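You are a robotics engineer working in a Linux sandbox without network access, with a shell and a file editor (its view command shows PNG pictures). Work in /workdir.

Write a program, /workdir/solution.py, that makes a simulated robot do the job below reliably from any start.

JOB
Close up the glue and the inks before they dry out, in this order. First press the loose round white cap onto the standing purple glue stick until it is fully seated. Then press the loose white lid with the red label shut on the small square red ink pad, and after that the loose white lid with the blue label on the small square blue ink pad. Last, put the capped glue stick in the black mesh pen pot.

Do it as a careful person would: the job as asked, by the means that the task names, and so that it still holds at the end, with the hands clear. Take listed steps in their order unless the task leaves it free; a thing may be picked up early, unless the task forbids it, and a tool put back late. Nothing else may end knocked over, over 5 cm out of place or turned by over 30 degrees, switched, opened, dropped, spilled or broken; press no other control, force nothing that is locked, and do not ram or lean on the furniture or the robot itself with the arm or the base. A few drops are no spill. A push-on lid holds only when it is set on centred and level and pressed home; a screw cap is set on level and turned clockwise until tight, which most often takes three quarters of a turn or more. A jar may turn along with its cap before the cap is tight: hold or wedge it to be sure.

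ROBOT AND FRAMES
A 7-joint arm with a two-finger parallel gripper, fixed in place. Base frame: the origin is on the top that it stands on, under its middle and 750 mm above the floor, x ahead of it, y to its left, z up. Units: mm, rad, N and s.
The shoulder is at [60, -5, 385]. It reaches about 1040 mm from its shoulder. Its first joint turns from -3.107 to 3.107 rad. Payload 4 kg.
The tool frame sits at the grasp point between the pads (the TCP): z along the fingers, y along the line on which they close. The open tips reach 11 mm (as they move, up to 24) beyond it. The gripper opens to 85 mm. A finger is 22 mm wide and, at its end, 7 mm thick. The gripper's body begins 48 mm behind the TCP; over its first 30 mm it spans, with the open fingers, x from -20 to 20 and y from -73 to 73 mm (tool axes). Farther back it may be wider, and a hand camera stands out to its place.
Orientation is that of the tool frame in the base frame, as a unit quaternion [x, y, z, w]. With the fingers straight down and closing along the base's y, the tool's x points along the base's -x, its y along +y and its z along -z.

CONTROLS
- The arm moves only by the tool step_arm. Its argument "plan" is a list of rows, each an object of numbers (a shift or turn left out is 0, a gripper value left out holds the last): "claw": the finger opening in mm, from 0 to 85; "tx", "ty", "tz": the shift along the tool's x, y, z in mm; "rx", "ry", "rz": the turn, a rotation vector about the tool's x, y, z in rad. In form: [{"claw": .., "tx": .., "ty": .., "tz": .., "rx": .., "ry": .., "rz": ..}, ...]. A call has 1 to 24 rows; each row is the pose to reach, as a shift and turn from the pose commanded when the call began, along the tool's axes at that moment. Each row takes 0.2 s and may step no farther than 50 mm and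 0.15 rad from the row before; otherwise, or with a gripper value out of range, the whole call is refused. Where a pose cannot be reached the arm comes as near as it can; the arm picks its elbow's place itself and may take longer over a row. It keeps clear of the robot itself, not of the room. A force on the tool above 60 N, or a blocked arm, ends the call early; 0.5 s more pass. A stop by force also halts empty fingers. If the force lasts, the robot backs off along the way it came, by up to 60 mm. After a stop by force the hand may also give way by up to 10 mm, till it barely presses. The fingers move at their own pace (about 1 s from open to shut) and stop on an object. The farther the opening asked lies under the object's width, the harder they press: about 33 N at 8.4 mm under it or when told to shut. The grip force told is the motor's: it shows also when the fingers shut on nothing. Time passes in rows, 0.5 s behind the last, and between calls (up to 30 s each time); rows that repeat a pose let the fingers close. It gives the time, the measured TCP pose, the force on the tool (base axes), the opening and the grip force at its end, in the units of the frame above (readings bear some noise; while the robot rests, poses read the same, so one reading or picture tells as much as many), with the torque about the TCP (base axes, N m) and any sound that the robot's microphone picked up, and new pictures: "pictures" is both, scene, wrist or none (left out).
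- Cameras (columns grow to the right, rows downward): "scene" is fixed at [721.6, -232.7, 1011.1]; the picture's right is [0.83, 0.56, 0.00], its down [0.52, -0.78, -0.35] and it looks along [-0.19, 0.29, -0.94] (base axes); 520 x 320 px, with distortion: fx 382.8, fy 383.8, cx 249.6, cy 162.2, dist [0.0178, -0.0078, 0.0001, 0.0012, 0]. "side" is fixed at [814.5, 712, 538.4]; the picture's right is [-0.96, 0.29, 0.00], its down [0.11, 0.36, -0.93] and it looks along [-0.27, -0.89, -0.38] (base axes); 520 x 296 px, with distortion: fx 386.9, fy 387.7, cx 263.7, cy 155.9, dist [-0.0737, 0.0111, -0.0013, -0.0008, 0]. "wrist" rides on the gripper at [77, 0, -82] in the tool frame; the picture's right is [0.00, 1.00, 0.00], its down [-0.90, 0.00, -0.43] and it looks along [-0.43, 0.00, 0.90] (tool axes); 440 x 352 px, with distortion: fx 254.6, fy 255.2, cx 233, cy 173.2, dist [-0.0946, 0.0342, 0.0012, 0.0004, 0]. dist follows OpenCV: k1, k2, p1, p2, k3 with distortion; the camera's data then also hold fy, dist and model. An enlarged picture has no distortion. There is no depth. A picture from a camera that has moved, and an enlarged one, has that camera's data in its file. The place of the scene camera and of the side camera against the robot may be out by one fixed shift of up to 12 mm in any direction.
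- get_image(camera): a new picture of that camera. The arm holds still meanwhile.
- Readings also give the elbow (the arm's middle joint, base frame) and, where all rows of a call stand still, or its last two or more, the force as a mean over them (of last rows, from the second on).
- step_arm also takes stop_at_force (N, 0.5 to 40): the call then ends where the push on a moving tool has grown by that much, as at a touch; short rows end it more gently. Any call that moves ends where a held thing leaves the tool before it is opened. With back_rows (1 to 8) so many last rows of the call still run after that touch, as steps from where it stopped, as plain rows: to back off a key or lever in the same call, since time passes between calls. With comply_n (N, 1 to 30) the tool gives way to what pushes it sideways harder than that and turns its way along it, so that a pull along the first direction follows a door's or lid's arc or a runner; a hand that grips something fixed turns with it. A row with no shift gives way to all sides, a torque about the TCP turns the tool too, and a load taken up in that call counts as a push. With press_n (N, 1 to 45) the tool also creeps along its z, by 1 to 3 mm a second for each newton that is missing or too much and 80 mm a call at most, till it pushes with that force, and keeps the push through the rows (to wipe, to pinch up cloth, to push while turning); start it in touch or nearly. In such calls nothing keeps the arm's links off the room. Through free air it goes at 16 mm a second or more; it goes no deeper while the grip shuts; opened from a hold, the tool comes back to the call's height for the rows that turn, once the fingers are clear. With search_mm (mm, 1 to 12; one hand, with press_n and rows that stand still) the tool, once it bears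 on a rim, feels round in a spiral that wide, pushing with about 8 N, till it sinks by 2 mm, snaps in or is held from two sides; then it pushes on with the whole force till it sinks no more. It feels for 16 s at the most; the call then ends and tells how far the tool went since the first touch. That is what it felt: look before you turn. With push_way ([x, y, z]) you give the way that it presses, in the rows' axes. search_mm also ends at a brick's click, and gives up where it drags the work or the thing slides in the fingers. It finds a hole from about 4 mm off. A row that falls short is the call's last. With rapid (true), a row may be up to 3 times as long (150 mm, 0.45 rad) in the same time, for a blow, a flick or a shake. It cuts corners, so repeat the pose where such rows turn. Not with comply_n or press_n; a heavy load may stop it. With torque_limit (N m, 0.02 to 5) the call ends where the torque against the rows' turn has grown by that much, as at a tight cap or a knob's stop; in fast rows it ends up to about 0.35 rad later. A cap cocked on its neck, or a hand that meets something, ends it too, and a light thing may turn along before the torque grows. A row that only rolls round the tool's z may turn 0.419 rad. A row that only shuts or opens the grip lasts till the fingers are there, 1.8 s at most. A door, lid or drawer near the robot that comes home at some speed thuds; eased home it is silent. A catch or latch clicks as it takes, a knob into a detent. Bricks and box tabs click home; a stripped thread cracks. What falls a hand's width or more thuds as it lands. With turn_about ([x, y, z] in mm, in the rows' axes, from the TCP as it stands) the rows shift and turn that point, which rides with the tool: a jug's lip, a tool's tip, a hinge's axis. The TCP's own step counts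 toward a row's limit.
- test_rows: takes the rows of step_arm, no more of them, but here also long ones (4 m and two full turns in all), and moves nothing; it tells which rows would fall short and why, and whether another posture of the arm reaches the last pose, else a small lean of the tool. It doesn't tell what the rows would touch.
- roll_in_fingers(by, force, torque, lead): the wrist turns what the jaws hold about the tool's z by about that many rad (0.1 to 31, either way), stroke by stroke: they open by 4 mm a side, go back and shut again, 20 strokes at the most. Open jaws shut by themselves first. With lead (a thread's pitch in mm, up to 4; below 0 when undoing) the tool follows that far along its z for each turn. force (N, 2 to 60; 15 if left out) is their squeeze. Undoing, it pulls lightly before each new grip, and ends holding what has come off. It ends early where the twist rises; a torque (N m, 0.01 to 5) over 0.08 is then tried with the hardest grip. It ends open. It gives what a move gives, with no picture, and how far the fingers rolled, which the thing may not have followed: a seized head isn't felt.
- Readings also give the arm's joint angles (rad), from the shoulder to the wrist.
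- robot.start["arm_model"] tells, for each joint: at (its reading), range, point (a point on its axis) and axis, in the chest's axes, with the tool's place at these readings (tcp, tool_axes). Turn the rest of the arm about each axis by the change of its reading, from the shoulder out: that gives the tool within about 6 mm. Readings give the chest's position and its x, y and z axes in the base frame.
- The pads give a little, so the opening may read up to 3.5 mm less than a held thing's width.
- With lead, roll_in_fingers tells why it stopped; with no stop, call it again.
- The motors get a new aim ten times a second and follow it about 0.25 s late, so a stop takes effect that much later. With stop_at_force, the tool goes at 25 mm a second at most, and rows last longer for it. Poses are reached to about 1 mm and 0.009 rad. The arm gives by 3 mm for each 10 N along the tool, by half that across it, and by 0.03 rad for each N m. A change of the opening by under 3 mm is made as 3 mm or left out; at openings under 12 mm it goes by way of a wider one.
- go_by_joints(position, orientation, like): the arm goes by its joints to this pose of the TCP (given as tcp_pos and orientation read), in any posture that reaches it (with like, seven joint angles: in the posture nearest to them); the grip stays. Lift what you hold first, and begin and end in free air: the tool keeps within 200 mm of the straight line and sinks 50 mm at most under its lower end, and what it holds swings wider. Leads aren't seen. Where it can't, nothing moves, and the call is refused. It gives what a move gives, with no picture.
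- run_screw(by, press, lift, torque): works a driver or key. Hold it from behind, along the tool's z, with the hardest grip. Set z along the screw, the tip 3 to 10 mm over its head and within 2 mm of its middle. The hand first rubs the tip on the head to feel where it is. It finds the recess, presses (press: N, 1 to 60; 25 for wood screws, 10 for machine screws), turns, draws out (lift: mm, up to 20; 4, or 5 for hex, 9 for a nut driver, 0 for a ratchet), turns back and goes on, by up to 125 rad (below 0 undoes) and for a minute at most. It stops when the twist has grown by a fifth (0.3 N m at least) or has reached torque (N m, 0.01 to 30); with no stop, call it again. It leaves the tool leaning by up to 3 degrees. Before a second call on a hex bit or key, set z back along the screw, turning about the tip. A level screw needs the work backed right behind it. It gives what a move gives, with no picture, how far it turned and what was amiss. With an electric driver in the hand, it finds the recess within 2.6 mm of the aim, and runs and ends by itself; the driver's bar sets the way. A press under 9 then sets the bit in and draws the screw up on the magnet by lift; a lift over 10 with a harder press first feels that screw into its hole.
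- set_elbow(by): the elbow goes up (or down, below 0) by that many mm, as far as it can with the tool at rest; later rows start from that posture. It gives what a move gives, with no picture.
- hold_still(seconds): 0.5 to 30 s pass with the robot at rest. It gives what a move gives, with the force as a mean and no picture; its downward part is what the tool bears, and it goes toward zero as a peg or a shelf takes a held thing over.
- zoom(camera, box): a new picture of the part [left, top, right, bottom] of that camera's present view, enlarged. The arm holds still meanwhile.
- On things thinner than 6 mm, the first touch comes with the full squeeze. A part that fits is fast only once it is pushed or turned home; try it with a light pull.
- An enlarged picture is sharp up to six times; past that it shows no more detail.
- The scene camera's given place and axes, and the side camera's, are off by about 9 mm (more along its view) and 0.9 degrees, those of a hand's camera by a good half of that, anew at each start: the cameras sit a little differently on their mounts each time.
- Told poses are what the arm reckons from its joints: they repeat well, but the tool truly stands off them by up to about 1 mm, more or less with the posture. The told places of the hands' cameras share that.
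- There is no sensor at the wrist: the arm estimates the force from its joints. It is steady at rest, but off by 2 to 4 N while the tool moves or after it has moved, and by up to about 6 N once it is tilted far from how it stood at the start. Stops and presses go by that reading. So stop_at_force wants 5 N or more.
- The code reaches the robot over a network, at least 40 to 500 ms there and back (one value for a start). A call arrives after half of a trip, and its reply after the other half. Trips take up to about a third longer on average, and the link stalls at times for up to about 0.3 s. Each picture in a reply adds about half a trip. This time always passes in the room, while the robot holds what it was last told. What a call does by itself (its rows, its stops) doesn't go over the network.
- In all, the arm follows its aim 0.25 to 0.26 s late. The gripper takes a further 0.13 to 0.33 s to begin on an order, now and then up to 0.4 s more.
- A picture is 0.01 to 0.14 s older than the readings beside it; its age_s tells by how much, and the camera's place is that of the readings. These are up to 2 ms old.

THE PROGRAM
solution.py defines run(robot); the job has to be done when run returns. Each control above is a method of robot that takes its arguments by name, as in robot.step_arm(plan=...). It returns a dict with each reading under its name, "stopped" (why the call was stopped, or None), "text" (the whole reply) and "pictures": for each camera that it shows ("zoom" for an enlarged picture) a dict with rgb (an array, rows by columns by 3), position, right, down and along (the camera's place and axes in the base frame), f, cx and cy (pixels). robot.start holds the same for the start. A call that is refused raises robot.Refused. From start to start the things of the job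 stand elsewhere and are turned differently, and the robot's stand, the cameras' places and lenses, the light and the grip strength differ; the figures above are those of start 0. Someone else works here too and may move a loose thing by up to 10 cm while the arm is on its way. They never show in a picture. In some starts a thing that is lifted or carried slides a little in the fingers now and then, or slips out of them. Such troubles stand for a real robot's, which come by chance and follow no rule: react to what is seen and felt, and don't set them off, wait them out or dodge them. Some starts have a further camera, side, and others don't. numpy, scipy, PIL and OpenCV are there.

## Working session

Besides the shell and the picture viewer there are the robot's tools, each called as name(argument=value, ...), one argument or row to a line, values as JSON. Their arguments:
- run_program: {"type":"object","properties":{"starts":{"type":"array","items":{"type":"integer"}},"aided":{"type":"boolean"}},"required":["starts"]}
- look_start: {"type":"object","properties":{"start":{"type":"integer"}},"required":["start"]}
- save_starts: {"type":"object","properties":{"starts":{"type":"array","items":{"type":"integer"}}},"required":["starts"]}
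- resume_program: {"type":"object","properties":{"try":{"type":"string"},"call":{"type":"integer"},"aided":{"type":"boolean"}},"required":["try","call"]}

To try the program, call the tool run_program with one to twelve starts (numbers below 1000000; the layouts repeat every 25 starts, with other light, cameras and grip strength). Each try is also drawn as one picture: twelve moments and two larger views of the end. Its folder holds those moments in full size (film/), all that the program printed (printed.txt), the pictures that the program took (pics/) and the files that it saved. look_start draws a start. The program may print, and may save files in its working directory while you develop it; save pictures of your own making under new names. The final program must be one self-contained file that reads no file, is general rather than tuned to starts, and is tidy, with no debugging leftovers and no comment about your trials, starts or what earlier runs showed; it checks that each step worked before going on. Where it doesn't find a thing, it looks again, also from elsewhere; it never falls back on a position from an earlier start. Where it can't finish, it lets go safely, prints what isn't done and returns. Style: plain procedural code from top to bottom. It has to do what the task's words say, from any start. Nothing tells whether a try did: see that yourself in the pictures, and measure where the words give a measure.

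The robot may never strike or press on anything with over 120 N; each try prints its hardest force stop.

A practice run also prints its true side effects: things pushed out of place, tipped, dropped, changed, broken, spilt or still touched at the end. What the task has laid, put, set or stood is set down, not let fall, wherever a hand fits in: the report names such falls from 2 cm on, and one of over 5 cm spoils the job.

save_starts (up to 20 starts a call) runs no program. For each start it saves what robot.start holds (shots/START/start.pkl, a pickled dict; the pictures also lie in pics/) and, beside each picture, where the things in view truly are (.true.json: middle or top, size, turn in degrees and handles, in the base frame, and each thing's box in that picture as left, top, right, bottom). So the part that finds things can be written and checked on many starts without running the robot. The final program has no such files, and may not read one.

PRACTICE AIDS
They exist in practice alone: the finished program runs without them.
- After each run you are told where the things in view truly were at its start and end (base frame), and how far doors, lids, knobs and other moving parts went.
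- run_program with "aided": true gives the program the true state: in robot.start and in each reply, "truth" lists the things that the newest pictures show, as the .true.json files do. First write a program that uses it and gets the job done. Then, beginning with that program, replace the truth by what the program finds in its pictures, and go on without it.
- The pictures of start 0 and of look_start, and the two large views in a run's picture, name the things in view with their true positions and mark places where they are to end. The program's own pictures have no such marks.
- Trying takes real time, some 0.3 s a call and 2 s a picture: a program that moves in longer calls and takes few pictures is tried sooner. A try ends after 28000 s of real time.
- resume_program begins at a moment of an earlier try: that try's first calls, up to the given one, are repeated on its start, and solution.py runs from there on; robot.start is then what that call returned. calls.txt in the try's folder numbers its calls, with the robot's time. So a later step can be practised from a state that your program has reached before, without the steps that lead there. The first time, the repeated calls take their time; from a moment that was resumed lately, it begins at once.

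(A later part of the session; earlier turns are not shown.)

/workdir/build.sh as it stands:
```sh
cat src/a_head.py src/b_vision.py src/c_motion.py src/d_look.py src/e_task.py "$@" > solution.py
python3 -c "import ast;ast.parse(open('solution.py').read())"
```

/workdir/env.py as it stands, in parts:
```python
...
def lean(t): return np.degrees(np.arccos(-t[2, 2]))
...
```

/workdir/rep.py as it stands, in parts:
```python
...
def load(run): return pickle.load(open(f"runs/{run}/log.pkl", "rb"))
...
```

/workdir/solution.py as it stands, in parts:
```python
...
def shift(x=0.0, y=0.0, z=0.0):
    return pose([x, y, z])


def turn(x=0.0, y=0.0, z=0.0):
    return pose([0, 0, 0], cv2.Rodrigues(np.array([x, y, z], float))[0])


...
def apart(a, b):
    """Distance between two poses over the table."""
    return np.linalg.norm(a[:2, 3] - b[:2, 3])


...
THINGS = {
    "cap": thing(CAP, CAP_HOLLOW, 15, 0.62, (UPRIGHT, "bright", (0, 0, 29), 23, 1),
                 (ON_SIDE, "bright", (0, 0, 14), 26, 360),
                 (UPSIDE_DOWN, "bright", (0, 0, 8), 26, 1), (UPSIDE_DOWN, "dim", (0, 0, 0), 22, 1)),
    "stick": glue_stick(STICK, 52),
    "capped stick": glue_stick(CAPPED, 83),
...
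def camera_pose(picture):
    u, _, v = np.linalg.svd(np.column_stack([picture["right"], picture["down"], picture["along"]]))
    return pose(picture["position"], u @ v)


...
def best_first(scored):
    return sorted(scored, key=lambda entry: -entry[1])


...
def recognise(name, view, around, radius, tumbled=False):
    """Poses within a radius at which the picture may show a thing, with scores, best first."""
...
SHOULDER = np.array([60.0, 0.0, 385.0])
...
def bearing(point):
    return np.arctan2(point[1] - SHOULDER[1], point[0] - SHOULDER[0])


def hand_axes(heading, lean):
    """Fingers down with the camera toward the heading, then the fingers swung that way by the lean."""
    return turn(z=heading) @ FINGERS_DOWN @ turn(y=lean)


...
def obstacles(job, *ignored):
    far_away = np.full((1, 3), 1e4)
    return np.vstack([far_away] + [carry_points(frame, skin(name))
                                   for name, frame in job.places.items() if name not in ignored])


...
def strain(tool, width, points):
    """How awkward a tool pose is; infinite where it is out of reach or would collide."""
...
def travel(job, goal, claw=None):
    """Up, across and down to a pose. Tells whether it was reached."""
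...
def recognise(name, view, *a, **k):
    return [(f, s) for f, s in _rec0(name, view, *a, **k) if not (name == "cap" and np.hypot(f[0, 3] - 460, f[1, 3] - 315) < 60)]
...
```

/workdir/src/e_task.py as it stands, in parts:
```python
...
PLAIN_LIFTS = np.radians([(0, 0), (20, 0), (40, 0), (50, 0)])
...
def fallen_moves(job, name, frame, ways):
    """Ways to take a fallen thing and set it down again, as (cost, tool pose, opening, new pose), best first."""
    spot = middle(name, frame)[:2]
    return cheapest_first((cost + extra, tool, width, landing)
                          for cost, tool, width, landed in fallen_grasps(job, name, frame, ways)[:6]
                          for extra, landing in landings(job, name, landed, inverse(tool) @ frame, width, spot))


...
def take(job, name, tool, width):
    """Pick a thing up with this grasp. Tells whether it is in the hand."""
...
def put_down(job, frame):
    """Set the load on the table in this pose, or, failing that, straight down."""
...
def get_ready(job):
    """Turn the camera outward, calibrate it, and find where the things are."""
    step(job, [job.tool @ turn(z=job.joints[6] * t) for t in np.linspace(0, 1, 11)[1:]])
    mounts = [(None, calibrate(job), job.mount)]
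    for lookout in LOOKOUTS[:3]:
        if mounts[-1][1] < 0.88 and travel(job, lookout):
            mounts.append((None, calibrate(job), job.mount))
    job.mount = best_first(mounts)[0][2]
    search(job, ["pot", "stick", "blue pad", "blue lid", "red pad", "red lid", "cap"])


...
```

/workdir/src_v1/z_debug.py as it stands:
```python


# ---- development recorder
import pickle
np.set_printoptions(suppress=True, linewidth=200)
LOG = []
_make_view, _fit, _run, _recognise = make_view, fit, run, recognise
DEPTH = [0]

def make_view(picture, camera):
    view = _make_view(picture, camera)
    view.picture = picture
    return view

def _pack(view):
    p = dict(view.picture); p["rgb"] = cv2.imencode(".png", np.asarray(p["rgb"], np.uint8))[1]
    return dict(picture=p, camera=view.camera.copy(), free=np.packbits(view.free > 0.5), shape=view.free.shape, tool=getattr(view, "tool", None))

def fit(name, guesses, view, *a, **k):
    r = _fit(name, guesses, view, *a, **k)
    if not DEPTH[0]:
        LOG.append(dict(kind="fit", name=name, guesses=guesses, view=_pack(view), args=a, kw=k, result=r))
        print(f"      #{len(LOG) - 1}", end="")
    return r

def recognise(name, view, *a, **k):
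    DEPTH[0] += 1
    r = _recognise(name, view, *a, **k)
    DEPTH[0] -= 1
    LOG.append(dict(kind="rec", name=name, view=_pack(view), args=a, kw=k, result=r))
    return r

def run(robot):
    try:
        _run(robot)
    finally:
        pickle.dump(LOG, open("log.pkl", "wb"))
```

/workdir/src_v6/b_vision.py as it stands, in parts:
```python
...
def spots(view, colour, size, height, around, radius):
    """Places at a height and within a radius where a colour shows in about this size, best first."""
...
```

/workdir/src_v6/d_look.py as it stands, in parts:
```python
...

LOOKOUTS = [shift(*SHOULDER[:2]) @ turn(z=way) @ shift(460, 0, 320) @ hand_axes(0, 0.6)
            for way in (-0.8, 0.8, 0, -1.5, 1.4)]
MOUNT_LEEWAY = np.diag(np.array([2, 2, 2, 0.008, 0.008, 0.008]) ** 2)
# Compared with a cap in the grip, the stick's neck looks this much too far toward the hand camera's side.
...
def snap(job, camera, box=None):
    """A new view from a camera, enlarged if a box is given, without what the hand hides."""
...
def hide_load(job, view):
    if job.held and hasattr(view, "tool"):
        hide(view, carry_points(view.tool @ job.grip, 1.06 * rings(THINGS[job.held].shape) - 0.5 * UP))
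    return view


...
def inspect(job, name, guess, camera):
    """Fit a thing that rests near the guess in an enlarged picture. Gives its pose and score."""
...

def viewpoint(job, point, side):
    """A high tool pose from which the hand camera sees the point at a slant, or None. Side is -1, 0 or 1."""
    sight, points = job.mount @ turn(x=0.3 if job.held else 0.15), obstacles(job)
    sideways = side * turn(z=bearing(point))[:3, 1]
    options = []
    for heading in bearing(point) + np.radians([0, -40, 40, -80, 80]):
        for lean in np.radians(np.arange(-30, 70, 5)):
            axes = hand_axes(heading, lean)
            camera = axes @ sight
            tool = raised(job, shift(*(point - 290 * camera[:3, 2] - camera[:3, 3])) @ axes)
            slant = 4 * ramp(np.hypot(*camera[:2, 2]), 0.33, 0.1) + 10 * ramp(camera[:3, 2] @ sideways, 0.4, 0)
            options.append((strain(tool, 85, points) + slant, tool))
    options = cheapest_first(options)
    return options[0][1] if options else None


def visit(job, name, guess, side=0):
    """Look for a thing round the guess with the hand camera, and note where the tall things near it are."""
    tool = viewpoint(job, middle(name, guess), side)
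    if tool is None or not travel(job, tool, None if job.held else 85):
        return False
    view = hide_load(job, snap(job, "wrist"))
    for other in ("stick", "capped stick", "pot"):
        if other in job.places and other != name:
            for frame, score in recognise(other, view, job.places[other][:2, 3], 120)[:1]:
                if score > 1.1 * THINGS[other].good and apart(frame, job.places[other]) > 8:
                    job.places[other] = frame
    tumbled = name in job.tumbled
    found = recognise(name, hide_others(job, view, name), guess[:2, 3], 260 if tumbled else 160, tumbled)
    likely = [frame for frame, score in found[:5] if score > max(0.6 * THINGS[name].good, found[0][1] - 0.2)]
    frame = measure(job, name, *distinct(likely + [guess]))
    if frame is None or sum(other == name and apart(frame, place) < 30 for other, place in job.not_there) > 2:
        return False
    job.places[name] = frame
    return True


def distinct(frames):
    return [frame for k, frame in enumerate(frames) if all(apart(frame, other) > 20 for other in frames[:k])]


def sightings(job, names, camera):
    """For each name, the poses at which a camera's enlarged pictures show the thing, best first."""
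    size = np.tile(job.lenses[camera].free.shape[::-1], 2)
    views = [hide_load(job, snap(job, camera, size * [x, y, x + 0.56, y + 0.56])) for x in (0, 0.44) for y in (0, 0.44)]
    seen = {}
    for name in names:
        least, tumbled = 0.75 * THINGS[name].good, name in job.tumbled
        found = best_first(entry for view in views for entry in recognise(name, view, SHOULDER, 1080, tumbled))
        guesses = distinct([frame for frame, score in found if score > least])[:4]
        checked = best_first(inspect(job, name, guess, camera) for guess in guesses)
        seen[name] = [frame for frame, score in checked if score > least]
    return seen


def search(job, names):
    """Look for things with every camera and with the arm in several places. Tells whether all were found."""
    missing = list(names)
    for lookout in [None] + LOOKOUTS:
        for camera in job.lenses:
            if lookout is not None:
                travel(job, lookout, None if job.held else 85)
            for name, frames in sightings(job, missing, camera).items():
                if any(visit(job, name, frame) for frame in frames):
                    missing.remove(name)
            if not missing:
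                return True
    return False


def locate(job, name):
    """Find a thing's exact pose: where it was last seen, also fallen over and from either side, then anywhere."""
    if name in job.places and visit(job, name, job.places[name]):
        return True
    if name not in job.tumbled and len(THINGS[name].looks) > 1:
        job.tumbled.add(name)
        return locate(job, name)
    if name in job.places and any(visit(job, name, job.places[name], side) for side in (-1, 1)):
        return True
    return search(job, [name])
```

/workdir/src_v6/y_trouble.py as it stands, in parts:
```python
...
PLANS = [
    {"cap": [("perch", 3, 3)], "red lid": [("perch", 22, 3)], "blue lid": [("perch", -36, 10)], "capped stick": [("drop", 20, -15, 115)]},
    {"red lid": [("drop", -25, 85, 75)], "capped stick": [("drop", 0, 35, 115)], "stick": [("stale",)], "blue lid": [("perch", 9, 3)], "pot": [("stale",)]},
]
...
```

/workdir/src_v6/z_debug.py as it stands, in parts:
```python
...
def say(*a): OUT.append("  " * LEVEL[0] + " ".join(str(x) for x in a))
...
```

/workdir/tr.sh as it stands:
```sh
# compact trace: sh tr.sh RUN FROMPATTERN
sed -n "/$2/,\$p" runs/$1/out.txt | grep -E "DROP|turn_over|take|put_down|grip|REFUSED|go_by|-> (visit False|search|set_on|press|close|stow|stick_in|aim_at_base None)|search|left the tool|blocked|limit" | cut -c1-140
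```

```bash
cd /workdir && python3 - <<'E'
p='src/d_look.py'
s=open(p).read()
old=s[s.index("LOOKOUTS = "):s.index("MOUNT_LEEWAY = ")]
s=s.replace(old,'''# Where the hand goes to look round: its bearing from the middle of the work, its reach and its lean.
LOOKOUTS = [(-0.6, 460, 0.6), (0.6, 460, 0.6), (0, 460, 0.6), (0, 340, 0.1)]
''')
s=s.replace('''def viewpoint(job, point, side):''','''def work_area(job):
    """Points that mark where the job goes on: the middle of the scene camera's view, and where its things stand."""
    camera = job.lenses["scene"].camera
    aim = camera[:2, 3] - camera[:2, 2] * camera[2, 3] / camera[2, 2]
    return np.array([aim] + job.spots + [frame[:2, 3] for name, frame in job.places.items() if name not in job.tumbled])


def lookouts(job):
    work = shift(*SHOULDER[:2]) @ turn(z=bearing(work_area(job).mean(0)))
    return [work @ turn(z=way) @ shift(reach, 0, 320) @ hand_axes(0, lean) for way, reach, lean in LOOKOUTS]


def worth_going(job, name, frame, score):
    """Away from the work stand things that the arm might strike, so only a sure sighting leads it there."""
    return score > 1.15 * THINGS[name].good or cdist([frame[:2, 3]], work_area(job)).min() < 300


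def times_listed(entries, name, frame, distance):
    return sum(other == name and apart(frame, place) < distance for other, place in entries)


def viewpoint(job, point, side):''')
s=s.replace('''    likely = [frame for frame, score in found[:5] if score > max(0.6 * THINGS[name].good, found[0][1] - 0.2)]
''','''    found = [entry for entry in found if worth_going(job, name, *entry)]
    likely = [frame for frame, score in found[:5] if score > max(0.6 * THINGS[name].good, found[0][1] - 0.2)]
''')
s=s.replace('''    if frame is None or sum(other == name and apart(frame, place) < 30 for other, place in job.not_there) > 2:
''','''    if frame is None or times_listed(job.not_there, name, frame, 30) > 2:
''')
old=s[s.index("def sightings"):s.index("def locate")]
new='''def sightings(job, names, camera):
    """Where a camera's enlarged pictures show the things, as (name, pose, score), the best of each thing first."""
    size = np.tile(job.lenses[camera].free.shape[::-1], 2)
    views = [hide_load(job, snap(job, camera, size * [x, y, x + 0.56, y + 0.56])) for x in (0, 0.44) for y in (0, 0.44)]
    seen = []
    for name in names:
        least, tumbled = 0.75 * THINGS[name].good, name in job.tumbled
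        found = best_first(entry for view in views for entry in recognise(name, view, SHOULDER, 1080, tumbled))
        guesses = distinct([frame for frame, score in found if score > least])[:4]
        checked = best_first(inspect(job, name, guess, camera) for guess in guesses)
        seen += [(name, frame, score) for frame, score in checked if score > least]
    return seen


def search(job, names):
    """Look for things with every camera and with the arm in several places. Tells whether all were found."""
    missing, visited = list(names), []
    for lookout in [None] + lookouts(job):
        for camera in job.lenses:
            if lookout is not None:
                travel(job, lookout, None if job.held else 85)
            for name, frame, score in sightings(job, missing, camera):
                sides_left = (0, -1, 1)[times_listed(visited, name, frame, 50):]
                if name in missing and sides_left and worth_going(job, name, frame, score):
                    visited.append((name, frame))
                    if visit(job, name, frame, sides_left[0]):
                        missing.remove(name)
            if not missing:
                return True
    return False


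'''
s=s.replace(old,new)
open(p,'w').write(s)
p='src/e_task.py'
s=open(p).read()
s=s.replace("for lookout in LOOKOUTS[:3]:","for lookout in lookouts(job):")
open(p,'w').write(s)
E
sh build.sh; awk 'length>120' solution.py; cat mc3.out | cut -c1-200; cat src/y_noside.py
cat > q10.py <<'E'
from rep import *
import glob, json
for k in sorted(int(x.split('/')[1]) for x in glob.glob('shots/*')):
    st=pickle.load(open(f'shots/{k}/start.pkl','rb')); p=st['pictures']['scene']
    j=SimpleNamespace(lenses={'scene':SimpleNamespace(camera=camera_pose(p))},spots=[],places={},tumbled=set())
    d=json.load(open(f'shots/{k}/pics/000_scene.true.json')); d=d if isinstance(d,list) else d['things']
    T={t['name']:t for t in d}
    aim=work_area(j)[0]
    pts=np.array([T[n]['centre'][:2] for n in ('purple glue stick','red ink pad','blue ink pad','pen pot') if n in T])
    print(k,aim.round(),f"aim b{np.degrees(bearing(aim)):.0f} things b{np.degrees(bearing(pts.mean(0))):.0f} maxd {np.linalg.norm(pts-aim,axis=1).max():.0f}",[round(strain(t,85,obstacles(j)),1) for t in lookouts(j)])
E
python3 q10.py
```

```text
42 FAIL 1s red lid u-1 r828 off70 gap3 | take capped stick l5 roll0 w25 -> [673. -20.] u1 take capped stick l0 roll0 w25 -> [ 560. -100.] u1
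178 FAIL 0s red lid u-1 r913 off51 gap42 | take pot l15 roll0 w5 -> [687. 118.] u1
203 FAIL 0s capped stick u0 r1001 off2 gap41 | take pot l30 roll0 w5 -> [ 810. -138.] u1
275 FAIL 0s capped stick u0 r873 off83 gap3 | take pot l20 roll0 w5 -> [765. -76.] u1
285 FAIL 0s cap u-1 r867 off56 gap10 | take stick l20 roll0 w25 -> [661.  59.] u1


_run2 = run
def run(robot):
    robot.start["pictures"].pop("side", None)
    _run2(robot)
0 [512.  80.] aim b10 things b-8 maxd 406 [np.float64(1.8), np.float64(1.8), np.float64(1.8), np.float64(0.3)]
1 [345. 362.] aim b52 things b50 maxd 367 [np.float64(1.8), np.float64(1.8), np.float64(1.8), np.float64(0.3)]
2 [482. 111.] aim b15 things b2 maxd 495 [np.float64(1.8), np.float64(1.8), np.float64(1.8), np.float64(0.3)]
3 [ 583. -198.] aim b-21 things b-4 maxd 348 [np.float64(1.8), np.float64(1.8), np.float64(1.8), np.float64(0.3)]
4 [332. 385.] aim b55 things b47 maxd 398 [np.float64(1.8), np.float64(1.8), np.float64(1.8), np.float64(0.3)]
5 [525.  19.] aim b2 things b-3 maxd 347 [np.float64(1.8), np.float64(1.8), np.float64(1.8), np.float64(0.3)]
6 [290.  58.] aim b14 things b14 maxd 255 [np.float64(1.8), np.float64(1.8), np.float64(1.8), np.float64(0.3)]
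7 [  51. -304.] aim b-92 things b-73 maxd 327 [np.float64(1.8), np.float64(1.8), np.float64(1.8), np.float64(0.3)]
8 [431.  38.] aim b6 things b3 maxd 166 [np.float64(1.8), np.float64(1.8), np.float64(1.8), np.float64(0.3)]
9 [288. 120.] aim b28 things b7 maxd 267 [np.float64(1.8), np.float64(1.8), np.float64(1.8), np.float64(0.3)]
10 [224. 295.] aim b61 things b59 maxd 249 [np.float64(1.8), np.float64(1.8), np.float64(1.8), np.float64(0.3)]
11 [492. 127.] aim b16 things b9 maxd 483 [np.float64(1.8), np.float64(1.8), np.float64(1.8), np.float64(0.3)]
12 [ 454. -100.] aim b-14 things b-4 maxd 415 [np.float64(1.8), np.float64(1.8), np.float64(1.8), np.float64(0.3)]
13 [588. -64.] aim b-7 things b-8 maxd 431 [np.float64(1.8), np.float64(1.8), np.float64(1.8), np.float64(0.3)]
14 [542. 141.] aim b16 things b12 maxd 438 [np.float64(1.8), np.float64(1.8), np.float64(1.8), np.float64(0.3)]
25 [579. -88.] aim b-10 things b-8 maxd 327 [np.float64(1.8), np.float64(1.8), np.float64(1.8), np.float64(0.3)]
26 [467. 230.] aim b29 things b50 maxd 398 [np.float64(1.8), np.float64(1.8), np.float64(1.8), np.float64(0.3)]
27 [522.  72.] aim b9 things b2 maxd 455 [np.float64(1.8), np.float64(1.8), np.float64(1.8), np.float64(0.3)]
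28 [ 488. -119.] aim b-15 things b-4 maxd 408 [np.float64(1.8), np.float64(1.8), np.float64(1.8), np.float64(0.3)]
29 [404. 486.] aim b55 things b47 maxd 296 [np.float64(1.8), np.float64(1.8), np.float64(1.8), np.float64(0.3)]
30 [528.   5.] aim b1 things b-3 maxd 347 [np.float64(1.8), np.float64(1.8), np.float64(1.8), np.float64(0.3)]
31 [300.  51.] aim b12 things b14 maxd 249 [np.float64(1.8), np.float64(1.8), np.float64(1.8), np.float64(0.3)]
32 [  57. -429.] aim b-90 things b-73 maxd 318 [np.float64(1.8), np.float64(1.8), np.float64(1.8), np.float64(0.3)]
33 [434.  87.] aim b13 things b3 maxd 194 [np.float64(1.8), np.float64(1.8), np.float64(1.8), np.float64(0.3)]
34 [300. 172.] aim b36 things b7 maxd 299 [np.float64(1.8), np.float64(1.8), np.float64(1.8), np.float64(0.3)]
35 [212. 243.] aim b58 things b59 maxd 290 [np.float64(1.8), np.float64(1.8), np.float64(1.8), np.float64(0.3)]
36 [490.  82.] aim b11 things b9 maxd 479 [np.float64(1.8), np.float64(1.8), np.float64(1.8), np.float64(0.3)]
37 [485. -84.] aim b-11 things b-4 maxd 382 [np.float64(1.8), np.float64(1.8), np.float64(1.8), np.float64(0.3)]
38 [553.  36.] aim b4 things b-8 maxd 478 [np.float64(1.8), np.float64(1.8), np.float64(1.8), np.float64(0.3)]
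39 [463.  26.] aim b4 things b12 maxd 466 [np.float64(1.8), np.float64(1.8), np.float64(1.8), np.float64(0.3)]
52 [523. -26.] aim b-3 things b2 maxd 470 [np.float64(1.8), np.float64(1.8), np.float64(1.8), np.float64(0.3)]
57 [ 154. -253.] aim b-70 things b-73 maxd 348 [np.float64(1.8), np.float64(1.8), np.float64(1.8), np.float64(0.3)]
60 [157. 307.] aim b73 things b59 maxd 302 [np.float64(1.8), np.float64(2.9), np.float64(1.8), np.float64(0.3)]
61 [493. 171.] aim b22 things b9 maxd 493 [np.float64(1.8), np.float64(1.8), np.float64(1.8), np.float64(0.3)]
63 [563. -59.] aim b-7 things b-8 maxd 456 [np.float64(1.8), np.float64(1.8), np.float64(1.8), np.float64(0.3)]
```

```bash
cd /workdir && python3 - <<'E'
p='src/d_look.py'
s=open(p).read()
old=s[s.index("def lookouts(job):"):s.index("def worth_going")]
s=s.replace(old,'''def go_to_lookout(job, way, reach, lean):
    heading = shift(*SHOULDER[:2]) @ turn(z=bearing(work_area(job).mean(0)) + way)
    return travel(job, heading @ shift(reach, 0, 320) @ hand_axes(0, lean), None if job.held else 85)


''')
s=s.replace('''    for lookout in [None] + lookouts(job):
        for camera in job.lenses:
            if lookout is not None:
                travel(job, lookout, None if job.held else 85)
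''','''    for lookout in [None] + LOOKOUTS:
        for camera in job.lenses:
            if lookout:
                go_to_lookout(job, *lookout)
''')
open(p,'w').write(s)
p='src/e_task.py'
s=open(p).read()
s=s.replace('''    for lookout in lookouts(job):
        if mounts[-1][1] < 0.88 and travel(job, lookout):''','''    for lookout in LOOKOUTS:
        if mounts[-1][1] < 0.88 and go_to_lookout(job, *lookout):''')
open(p,'w').write(s)
E
cat > src/w_roll.py <<'E'

PLANS[:] = [{"cap": [("drop", -25, 65, 45)], "capped stick": [("drop", -20, 60, 60)]}]
PICK = 0
FORCED = {"cap": ["roll20", "ends", "roll10", "ends"], "capped stick": ["roll20", "roll10"]}
_pinches, _turn_over0 = fallen_pinches, turn_over
def turn_over(job, name):
    global fallen_pinches
    if FORCED.get(name) and abs(job.places[name][2, 2]) < 0.7:
        kind = FORCED[name].pop(0)
        keep = {"roll20": lambda p: abs(p[1]) > 0.3, "roll10": lambda p: 0.1 < abs(p[1]) < 0.3, "ends": lambda p: p[2] > 28}[kind]
        fallen_pinches = lambda n, f: [p for p in _pinches(n, f) if keep(p)]
        moves = fallen_moves(job, name, job.places[name], PLAIN_LIFTS)
        fallen_pinches = _pinches
        say("DROP forced", kind, len(moves))
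        if moves:
            _, tool, width, landing = moves[len(moves) // 6]
            if take(job, name, tool, width):
                put_down(job, landing)
            return True
    return _turn_over0(job, name)
E
sh build.sh src/z_debug.py src/y_trouble.py src/w_roll.py src/y_noside.py; cat mc3.out | cut -c1-120
```

```text
42 FAIL 1s red lid u-1 r828 off70 gap3 | take capped stick l5 roll0 w25 -> [673. -20.] u1 take capped stick l0 roll0 w25
178 FAIL 0s red lid u-1 r913 off51 gap42 | take pot l15 roll0 w5 -> [687. 118.] u1
203 FAIL 0s capped stick u0 r1001 off2 gap41 | take pot l30 roll0 w5 -> [ 810. -138.] u1
275 FAIL 0s capped stick u0 r873 off83 gap3 | take pot l20 roll0 w5 -> [765. -76.] u1
285 FAIL 0s cap u-1 r867 off56 gap10 | take stick l20 roll0 w25 -> [661.  59.] u1
315 FAIL 0s capped stick u0 r974 off85 gap44 | take pot l35 roll0 w5 -> [825. 131.] u1
```

run_program(
  starts=[45,5,31],
  aided=true,
)

```text
start 45: the program ran to its end; ended at 548 s after 352 calls; force stops 0; side effects: none; picture: runs/054_start45/film.png
truly, at the start (base frame, mm): purple glue stick middle [627.0, 550.0, 44.0], turned -53.0 degrees; red ink pad middle [422.0, 407.0, 10.0], turned -166.0 degrees; blue ink pad middle [346.0, 239.0, 10.0], turned -34.0 degrees; pen pot middle [559.0, 400.0, 49.0], turned 121.0 degrees; purple glue stick cap middle [467.0, 325.0, 15.0], turned -135.0 degrees; blue ink pad lid middle [247.0, 233.0, 6.0], turned -135.0 degrees; red ink pad lid middle [339.0, 127.0, 6.0], turned -135.0 degrees; small acrylic block middle [542.0, 137.0, 12.0], turned -130.0 degrees
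truly, at the end (base frame, mm): purple glue stick middle [560.0, 400.0, 48.0], turned -59.0 degrees; red ink pad middle [422.0, 407.0, 10.0], turned -166.0 degrees; blue ink pad middle [390.0, 208.0, 10.0], turned -42.0 degrees; pen pot middle [559.0, 400.0, 49.0], turned 121.0 degrees; purple glue stick cap middle [560.0, 400.0, 87.0], turned 7.0 degrees; red ink pad lid middle [422.0, 407.0, 18.0], turned -76.0 degrees; white card scrap middle [632.0, 232.0, 0.0], its own corners [[641.0, 300.0, 0.0], [564.0, 224.0, 0.0], [623.0, 164.0, 0.0], [700.0, 240.0, 0.0]], 100% lying open; small acrylic block middle [542.0, 137.0, 12.0], turned -130.0 degrees; blue ink pad lid middle [390.0, 208.0, 18.0], turned -132.0 degrees; dog stamp middle [616.0, 90.0, 19.0], turned -135.0 degrees; large acrylic block middle [615.0, 87.0, 9.0], turned 45.0 degrees; stamping platform lid middle [908.0, 563.0, 14.0], turned to -0.3 degrees (shut 0.0, open 180.0); woof word stamp middle [919.0, 545.0, 10.0], turned 45.0 degrees; stamping platform middle [911.0, 559.0, 9.0], turned -135.0 degrees; black ink pad middle [549.0, 12.0, 11.0], turned -153.0 degrees; brown ink pad lid middle [837.0, 99.0, 18.0], turned -102.0 degrees
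truly, parts that move: stamping platform lid turns from 0 (shut) to 180 (open) degrees: -0.3 at the start, -0.3 to -0.3 on the way, -0.3 at the end; stamp case lid turns from 0 (shut) to 178 (open) degrees: -0 at the start, -0 to -0 on the way, -0 at the end
The capped stick has slipped out of the fingers.
The job is done.

start 5: the program ran to its end; ended at 595 s after 395 calls; force stops 0; side effects: none; picture: runs/054_start5/film.png
truly, at the start (base frame, mm): purple glue stick middle [864.0, 92.0, 44.0], turned 4.0 degrees; red ink pad middle [571.0, -182.0, 10.0], turned -70.0 degrees; blue ink pad middle [568.0, -79.0, 10.0], turned -114.0 degrees; pen pot middle [820.0, 20.0, 49.0], turned -1.0 degrees; black ink pad middle [496.0, -380.0, 11.0], turned 161.0 degrees; black ink pad lid middle [496.0, -380.0, 6.0], turned 161.0 degrees; small acrylic block middle [580.0, -286.0, 12.0], turned -175.0 degrees; dog stamp middle [598.0, -372.0, 19.0], turned 180.0 degrees; red ink pad lid middle [430.0, -150.0, 6.0], turned 180.0 degrees; bone stamp middle [327.0, -390.0, 6.0], turned 180.0 degrees; large acrylic block middle [597.0, -373.0, 9.0], turned 0.0 degrees; stamp case lid middle [285.0, -369.0, 16.0], turned to -0.0 degrees (shut 0.0, open 178.0); bowl stamp middle [285.0, -344.0, 6.0], turned 180.0 degrees; stamp scrubbing pad middle [290.0, -220.0, 7.0], turned 180.0 degrees; stamp case middle [285.0, -367.0, 5.0], turned 180.0 degrees; mister pump head middle [125.0, -350.0, 111.0], slid to -0.0 (shut 0.0, open 5.0)
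truly, at the end (base frame, mm): purple glue stick middle [821.0, 19.0, 48.0], turned -171.0 degrees; red ink pad middle [572.0, -182.0, 10.0], turned -70.0 degrees; blue ink pad middle [567.0, -79.0, 10.0], turned -114.0 degrees; pen pot middle [820.0, 20.0, 49.0], turned -1.0 degrees; purple glue stick cap middle [821.0, 19.0, 87.0], turned 95.0 degrees; blue ink pad lid middle [567.0, -79.0, 18.0], turned 156.0 degrees; red ink pad lid middle [572.0, -182.0, 18.0], turned -159.0 degrees; white card scrap middle [710.0, -283.0, 0.0], its own corners [[765.0, -242.0, 0.0], [657.0, -241.0, 0.0], [656.0, -325.0, 0.0], [764.0, -326.0, 0.0]], 100% lying open; small acrylic block middle [580.0, -286.0, 12.0], turned -175.0 degrees; dog stamp middle [598.0, -372.0, 19.0], turned 180.0 degrees
truly, parts that move: stamp case lid turns from 0 (shut) to 178 (open) degrees: -0 at the start, -0 to -0 on the way, -0 at the end; mister pump head slides from 0 (shut) to 5 (open) mm: -0 at the start, -0 to -0 on the way, -0 at the end; stamping platform lid turns from 0 (shut) to 180 (open) degrees: -0.3 at the start, -0.3 to -0.3 on the way, -0.3 at the end
The job is done.

start 31: the program ran to its end; ended at 730 s after 391 calls; force stops 0; side effects: none; picture: runs/054_start31/film.png
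truly, at the start (base frame, mm): purple glue stick middle [473.0, 93.0, 44.0], turned 167.0 degrees; red ink pad middle [508.0, 188.0, 10.0], turned 115.0 degrees; blue ink pad middle [501.0, -85.0, 10.0], turned -135.0 degrees; pen pot middle [269.0, 178.0, 49.0], turned -87.0 degrees; blue ink pad lid middle [610.0, 10.0, 6.0], turned 0.0 degrees; purple glue stick cap middle [390.0, 100.0, 15.0], turned 0.0 degrees
truly, at the end (base frame, mm): purple glue stick middle [268.0, 179.0, 48.0], turned -130.0 degrees; red ink pad middle [508.0, 188.0, 10.0], turned 115.0 degrees; blue ink pad middle [502.0, -86.0, 10.0], turned -135.0 degrees; pen pot middle [269.0, 178.0, 49.0], turned -87.0 degrees; purple glue stick cap middle [268.0, 179.0, 87.0], turned -22.0 degrees; white card scrap middle [339.0, 283.0, 0.0], its own corners [[285.0, 241.0, 0.0], [393.0, 241.0, 0.0], [394.0, 325.0, 0.0], [286.0, 325.0, 0.0]], 100% lying open; small acrylic block middle [470.0, 286.0, 12.0], turned 5.0 degrees; red ink pad lid middle [508.0, 188.0, 18.0], turned 25.0 degrees; dog stamp middle [451.0, 372.0, 19.0], turned 0.0 degrees; large acrylic block middle [453.0, 373.0, 9.0], turned -180.0 degrees; brown ink pad lid middle [288.0, 522.0, 18.0], turned 33.0 degrees; black ink pad middle [553.0, 380.0, 11.0], turned -19.0 degrees; brown ink pad middle [288.0, 522.0, 10.0], turned 33.0 degrees; black ink pad lid middle [553.0, 380.0, 6.0], turned -19.0 degrees; blue ink pad lid middle [502.0, -86.0, 18.0], turned -45.0 degrees; gold ink pad lid middle [378.0, 556.0, 18.0], turned -21.0 degrees
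truly, parts that move: stamping platform lid turns from 0 (shut) to 180 (open) degrees: -0.3 at the start, -0.3 to -0.3 on the way, -0.3 at the end; stamp case lid turns from 0 (shut) to 178 (open) degrees: -0 at the start, -0 to -0 on the way, -0 at the end
The job is done.
```

```bash
cd /workdir && for s in 45 5 31; do echo "=== $s"; sh tr.sh 054_start$s "close cap" | grep -v -E "^ *(turn_over| -> turn_over)" ; done; cat mc3.out | tail -2 | cut -c1-120
```

```text
=== 45
  take cap [466.  324.   31.8] up-1.00 yaw39 swing[-0.  5.] twist0 w25
   -> take True 25.1
  DROP cap [466.7 325.3  44.6] up-0.42 yaw73 swing[37. 54.] twist-35
    take cap [465.6 291.2  27.5] up-0.82 yaw-22 swing[ 30. -19.] twist58 w24.96
     -> take True 24.3
    put_down [320.6 317.4  12.5] up0.00 yaw98 swing[-34.  45.] twist47
      grip True [ 1.51  0.01 -4.12] [-0.  -3.1  0.1] 24.3
    go_by_joints [0.688, 0.632, -0.243, 1.705, -2.969, -0.909, 3.0] [354.3 334.9 204.9] up-1.00 yaw49 [354.8 334.3 204.8] up-1.00 yaw49
     -> go_by_joints True
  DROP forced roll20 595
  take cap [335.5 325.8  31.8] up-0.94 yaw-172 swing[-15. -13.] twist-138 w24.96
   -> take True 24.3
  put_down [389.9 335.5  12.5] up0.00 yaw-22 swing[18. -8.] twist-23
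    grip True [ 0.34  0.02 -0.96] [0.  0.2 0.4] 24.3
  DROP forced ends 882
  take cap [384.8 319.9  28.3] up-1.00 yaw-23 swing[ 0. -0.] twist67 w29
   -> take True 28.9
  put_down [440.1 324.5  12.5] up0.00 yaw-83 swing[-0.  0.] twist124
    grip True [ 0.79  0.19 -0.11] [ 0.1  4.  -0.3] 28.9
  DROP forced roll10 990
  take cap [425.7 320.5  30.5] up-0.98 yaw7 swing[8. 6.] twist34 w24.96
   -> take True 25.1
  put_down [441.9 301.7  12.5] up-0.00 yaw67 swing[-5. -9.] twist-121
    grip True [ 0.19 -0.01  0.04] [-0.   0.1 -0.3] 25.1
  DROP forced ends 1492
  take cap [456.9 297.9  28.8] up-1.00 yaw-113 swing[ 0. -0.] twist150 w29
   -> take True 28.9
  put_down [460.9 311.5  12.5] up0.01 yaw157 swing[0. 0.] twist62
    grip True [-0.86 -0.67  0.94] [-0.1 15.   0.3] 28.9
    take cap [454.8 329.5  28.3] up-1.00 yaw-23 swing[ 0. -0.] twist63 w29
     -> take True 28.9
    put_down [397.7 294.9  12.5] up-0.00 yaw-173 swing[0. 0.] twist35
      grip True [-0.25 -0.56 -0.19] [ 0.  -0.  -0.1] 28.9
    take cap [390.8 316.9  26.4] up-0.82 yaw97 swing[-28. -21.] twist-53 w24.96
     -> take True 25.1
    put_down [401.2 322.4   0. ] up1.00 yaw97 swing[-33.  44.] twist37
      grip True [ 0.52 -0.06  0.38] [0.  0.1 0.3] 25.1
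  take cap [399.4 320.7  32.4] up-0.97 yaw43 swing[-0. 15.] twist-0 w25
   -> take True 25.1
      grip True [ 0.04 -0.02  0.38] [0.1 0.1 0.1] 25.1
   -> set_on_base True
   -> press_home True
 -> close True
  take red lid [339.7 126.3  23.4] up-1.00 yaw45 swing[-0.  0.] twist-21 w50
   -> take True 50.2
      grip True [ 0.04  0.03 -0.14] [ 0.  -0.   0.2] 50.2
   -> set_on_base True
   -> press_home True
 -> close True
  take blue lid [247.8 232.8  23.4] up-1.00 yaw45 swing[-0.  0.] twist6 w50
   -> take True 50.2
      grip True [0.12 0.01 0.09] [-0.   0.1 -0.1] 50.2
   -> set_on_base True
   -> press_home True
 -> close True
  take capped stick [626.  546.3 100.4] up-0.97 yaw44 swing[-0. 15.] twist-0 w25
   -> take True 25.1
  step {} [625.3 546.2 188.7] F [ 0.6 -2.7  0.3] heard: snap stopped in row 3: the held thing left the tool; the commanded pose is now the m
   -> stick_in_pot False
  take capped stick [623.4 543.9 100.3] up-0.97 yaw44 swing[-0. 15.] twist-0 w25
   -> take True 25.1
      grip True [ 0.43 -1.01 -0.26] [ 0.7 -0.   0.7] 25.1
   -> set_on_base True
   -> stick_in_pot True
 -> stow_stick True
=== 5
  take cap [ 663.7 -100.3   32.4] up-0.97 yaw-9 swing[ -0. -15.] twist0 w25
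   -> take True 24.9
  DROP cap [653.4  41.4  44.6] up-0.42 yaw3 swing[-0. 65.] twist0
    take cap [656.6  53.5  27.4] up-0.82 yaw90 swing[-35.  -3.] twist-85 w24.96
     -> take True 24.9
    put_down [536.1  23.8  12.5] up0.00 yaw-120 swing[-34.  43.] twist29
      grip True [-1.06  0.03 -3.02] [-0.  -0.9  0.1] 24.4
  DROP forced roll20 848
  take cap [553.   22.1  31.6] up-0.94 yaw-29 swing[-17. -11.] twist32 w24.96
   -> take True 25.3
  put_down [716.5  -7.9  12.5] up0.00 yaw-179 swing[-0. 20.] twist-90
    grip True [-0.36  0.02  0.26] [-0.   0.  -0.3] 25.3
  DROP forced ends 588
  take cap [711.5   6.6  27.2] up-0.94 yaw1 swing[ 0. 20.] twist-0 w29
   -> take True 28.8
  put_down [643.4 -28.8  12.5] up0.00 yaw91 swing[-20.   1.] twist87
    grip True [-0.86 -0.49  0.78] [ 0. -9. -0.] 28.8
  DROP forced roll10 1497
  take cap [658.9 -48.6  30.4] up-0.98 yaw1 swing[-10.   1.] twist-5 w24.96
   -> take True 25.3
  put_down [631.9  25.7  12.5] up0.00 yaw1 swing[  0. -10.] twist90
    grip True [-0.27 -0.03  0.54] [ 0.  -0.1  0.2] 25.3
  DROP forced ends 1278
  take cap [634.9  11.   28.6] up-1.00 yaw1 swing[ 0. -0.] twist0 w29
   -> take True 28.8
  put_down [644.3 -12.2  12.5] up0.00 yaw121 swing[ 0. -0.] twist-122
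    grip True [-0.74  0.18  0.07] [ 0.1 15.  -0.1] 28.8
    take cap [648.6  11.7  28.5] up-1.00 yaw31 swing[0. 0.] twist-30 w24.96
     -> take True 25.3
    put_down [576.8  13.6  12.5] up0.00 yaw91 swing[ 0. -0.] twist0
      grip True [-0.27  0.01  0.08] [-0.  -0.1 -0. ] 25.3
    take cap [600.1  12.1  27.1] up-0.91 yaw1 swing[ -0. -25.] twist-0 w24.96
     -> take True 24.9
    put_down [592.9  11.9   0. ] up1.00 yaw61 swing[-34.  56.] twist30
      grip True [-0.01  0.   -1.88] [-0.1  1.9 -0.5] 24.4
  take cap [590.1  12.4  32.1] up-0.94 yaw1 swing[ 0. 20.] twist0 w25
   -> take True 24.4
      grip True [-0.68  0.02  0.04] [0.  0.2 0.1] 24.4
   -> set_on_base True
   -> press_home True
 -> close True
  take red lid [ 430.8 -149.7   23.1] up-1.00 yaw0 swing[0. 0.] twist-22 w50
   -> take True 49.9
      grip True [-0.61 -0.02  0.13] [ 0.  -0.1  0.1] 49.9
   -> set_on_base True
   -> press_home True
 -> close True
  take blue lid [440.7  -9.9  23.2] up-1.00 yaw-0 swing[0. 0.] twist-1 w50
   -> take True 49.9
      grip True [-0.44  0.04  0.17] [ 0.  -0.2  0.4] 49.9
      grip True [-0.12  0.02 -0.05] [-0. -1.  0.] 49.9
   -> set_on_base True
   -> press_home True
 -> close True
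  take capped stick [862.1  91.6 100.5] up-0.97 yaw7 swing[-0. 15.] twist-0 w25
   -> take True 25.3
  DROP capped stick [688.6 -47.2  60.4] up-0.49 yaw-4 swing[-0. 61.] twist-0
   -> stick_in_pot False
  DROP forced roll20 3179
  take capped stick [707.7 -53.7  31.2] up-0.94 yaw-6 swing[20.  1.] twist2 w24.96
   -> take True 24.9
  put_down [662.9 -67.2  12.7] up-0.00 yaw174 swing[-3. 20.] twist98
    grip True [-0.29  0.07 -1.4 ] [0.  0.7 0.3] 24.9
  DROP forced roll10 4979
  take capped stick [670.7  16.2  30.2] up-0.98 yaw84 swing[-1. 10.] twist-83 w24.96
   -> take True 25.3
  put_down [562.9 -25.4  13.2] up-0.01 yaw144 swing[-6.  7.] twist-50
    grip True [-0.15  0.05 -0.4 ] [ 0.   0.3 -0.3] 25.3
    take capped stick [615.7  47.   27.1] up-0.91 yaw54 swing[-19. -16.] twist-49 w24.96
     -> take True 24.9
    put_down [591.5  13.5   0. ] up1.00 yaw114 swing[26. 60.] twist-23
      grip True [-0.04  0.33 -0.55] [-0.   0.1 -0.3] 24.9
  take capped stick [589.8  14.6 100.9] up-0.97 yaw2 swing[ 0. 15.] twist-0 w25
   -> take True 24.9
      grip True [-0.95  0.68  0.11] [-0.2 -0.2 -0.2] 24.9
   -> set_on_base True
   -> stick_in_pot True
 -> stow_stick True
=== 31
  take cap [393.9 102.4  31.8] up-0.91 yaw17 swing[  0. -25.] twist-0 w25
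   -> take True 24.7
  DROP cap [485.9   6.1  43.8] up-0.43 yaw35 swing[37. 53.] twist-34
  DROP forced roll20 360
  take cap [537.7  58.6  30.7] up-0.88 yaw57 swing[28. -5.] twist-54 w24.96
   -> take True 25.2
  put_down [526.7  51.5  12.5] up0.00 yaw94 swing[19. 21.] twist5
    grip True [-0.46  0.14  0.89] [ 0.1 -0.1 -0.6] 25.2
  DROP forced ends 598
  take cap [541.9  53.6  27.9] up-1.00 yaw-86 swing[ 0. -0.] twist92 w29
   -> take True 28.8
  put_down [526.7  51.4  12.5] up0.01 yaw94 swing[0. 0.] twist92
    grip True [ 0.46 -0.21 -0.34] [ 0.   9.  -0.1] 28.8
  DROP forced roll10 637
  take cap [540.8  64.3  30.3] up-0.98 yaw4 swing[10.  1.] twist3 w24.96
   -> take True 24.5
  put_down [519.4   6.3  12.5] up-0.00 yaw4 swing[ 1. 10.] twist85
    grip True [-0.11  0.07  0.03] [ 0.   0.1 -0.1] 24.5
  DROP forced ends 500
  take cap [521.4  -6.7  28.4] up-1.00 yaw4 swing[0. 0.] twist-5 w29
   -> take True 28.8
  put_down [584.8  73.5  12.5] up-0.00 yaw-86 swing[-0.  0.] twist93
    grip True [-0.48  0.59  1.11] [ 0.1  0.  -0.3] 28.8
    take cap [568.9  75.6  28.4] up-1.00 yaw94 swing[0. 0.] twist-86 w29
     -> take True 28.8
    put_down [563.1  62.5  12.5] up0.00 yaw154 swing[0. 0.] twist34
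      grip True [-0.68 -0.38 -0.26] [ 0.  -4.   0.1] 28.8
    take cap [573.3  85.9  26.4] up-0.82 yaw65 swing[-29. -20.] twist-55 w24.96
     -> take True 24.7
    put_down [545.5  35.    0. ] up1.00 yaw125 swing[29. 47.] twist-31
      grip True [-0.66  0.03  0.48] [ 0.  -0.1  0. ] 24.7
  take cap [544.5  37.2  30.8] up-1.00 yaw4 swing[0. 0.] twist-0 w25
   -> take True 24.7
      grip True [-0.35 -0.04 -0.04] [-0.  -0.1 -0. ] 24.7
   -> set_on_base True
   -> press_home True
 -> close True
  take red lid [619.3 151.   23.1] up-1.00 yaw-0 swing[ 0. -0.] twist15 w50
   -> take True 49.9
      grip True [ 0.04 -0.07 -0.19] [ 0.  -0.  -0.1] 49.9
   -> set_on_base True
   -> press_home True
 -> close True
  take blue lid [609.8  11.1  23.1] up-1.00 yaw-0 swing[ 0. -0.] twist1 w50
   -> take True 49.9
      grip True [-0.02 -0.03  0.15] [ 0.1 -0.   0.1] 49.9
   -> set_on_base True
   -> press_home True
 -> close True
  take capped stick [477.3  96.2 100.3] up-0.94 yaw13 swing[  0. -20.] twist-0 w25
   -> take True 25.2
  DROP capped stick [615.2  81.   59.4] up-0.51 yaw8 swing[ 0. 60.] twist-0
   -> stick_in_pot False
  DROP forced roll20 6119
  take capped stick [621.   90.5  31.7] up-0.94 yaw10 swing[-20.   0.] twist-0 w24.96
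   -> take True 24.7
  put_down [552.3  88.7  12.5] up-0.00 yaw-80 swing[-20.  -1.] twist2
    grip True [-0.19 -0.32 -1.28] [-0.   0.7 -0.1] 24.7
  DROP forced roll10 6837
  take capped stick [472.   74.3  30.5] up-0.98 yaw10 swing[10.  0.] twist1 w24.96
   -> take True 25.2
  put_down [636.9  51.4  12.5] up-0.00 yaw-80 swing[10. -1.] twist-5
    grip True [-0.29 -0.55 -0.21] [0.  0.3 0. ] 25.2
    take capped stick [614.2  49.4  28.5] up-1.00 yaw10 swing[0. 0.] twist-5 w24.96
     -> take True 24.7
    put_down [634.7  28.3  12.5] up-0.00 yaw-110 swing[-0. -0.] twist24
      grip True [-0.31  0.02  0.31] [-0.  -0.1  0.2] 24.7
    take capped stick [546.   63.2  25. ] up-0.71 yaw-20 swing[-21.  40.] twist27 w24.96
     -> take True 25.2
    put_down [531.1  29.6   0. ] up1.00 yaw-50 swing[-27. -37.] twist-36
      grip True [0.24 0.65 0.29] [-0.2  0.   0.8] 25.2
  take capped stick [532.6  29.7  99.7] up-1.00 yaw4 swing[ 0. -5.] twist-0 w25
   -> take True 25.2
      grip True [-0.06  0.11 -0.31] [-0.2  0.1  0.1] 25.2
   -> set_on_base True
   -> stick_in_pot True
 -> stow_stick True
394 FAIL 0s red lid u-1 r245 off78 gap3 | 
390 ok
```

```bash
cd /workdir && cat > src/w_hide.py <<'E'

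HIDDEN = []
_rec0, _fit0, _get_ready0 = recognise, fit, get_ready
def _hid(name, f): return name == "cap" and any(np.linalg.norm(f[:2, 3] - p) < 65 for p in HIDDEN)
def recognise(name, view, *a, **k):
    return [(f, s) for f, s in _rec0(name, view, *a, **k) if not _hid(name, f)]
def fit(name, *a, **k):
    f, s = _fit0(name, *a, **k)
    return (f, 0.0) if _hid(name, f) else (f, s)
def get_ready(job):
    _get_ready0(job)
    p = job.places["cap"][:2, 3].copy()
    HIDDEN.append(p); job.spots.append(p); job.tumbled.add("cap")
    job.places["cap"] = shift(*(0.3 * p + 0.7 * job.places["stick"][:2, 3]))
E
sh build.sh src/w_hide.py src/z_debug.py
```

```text
(no output)
```

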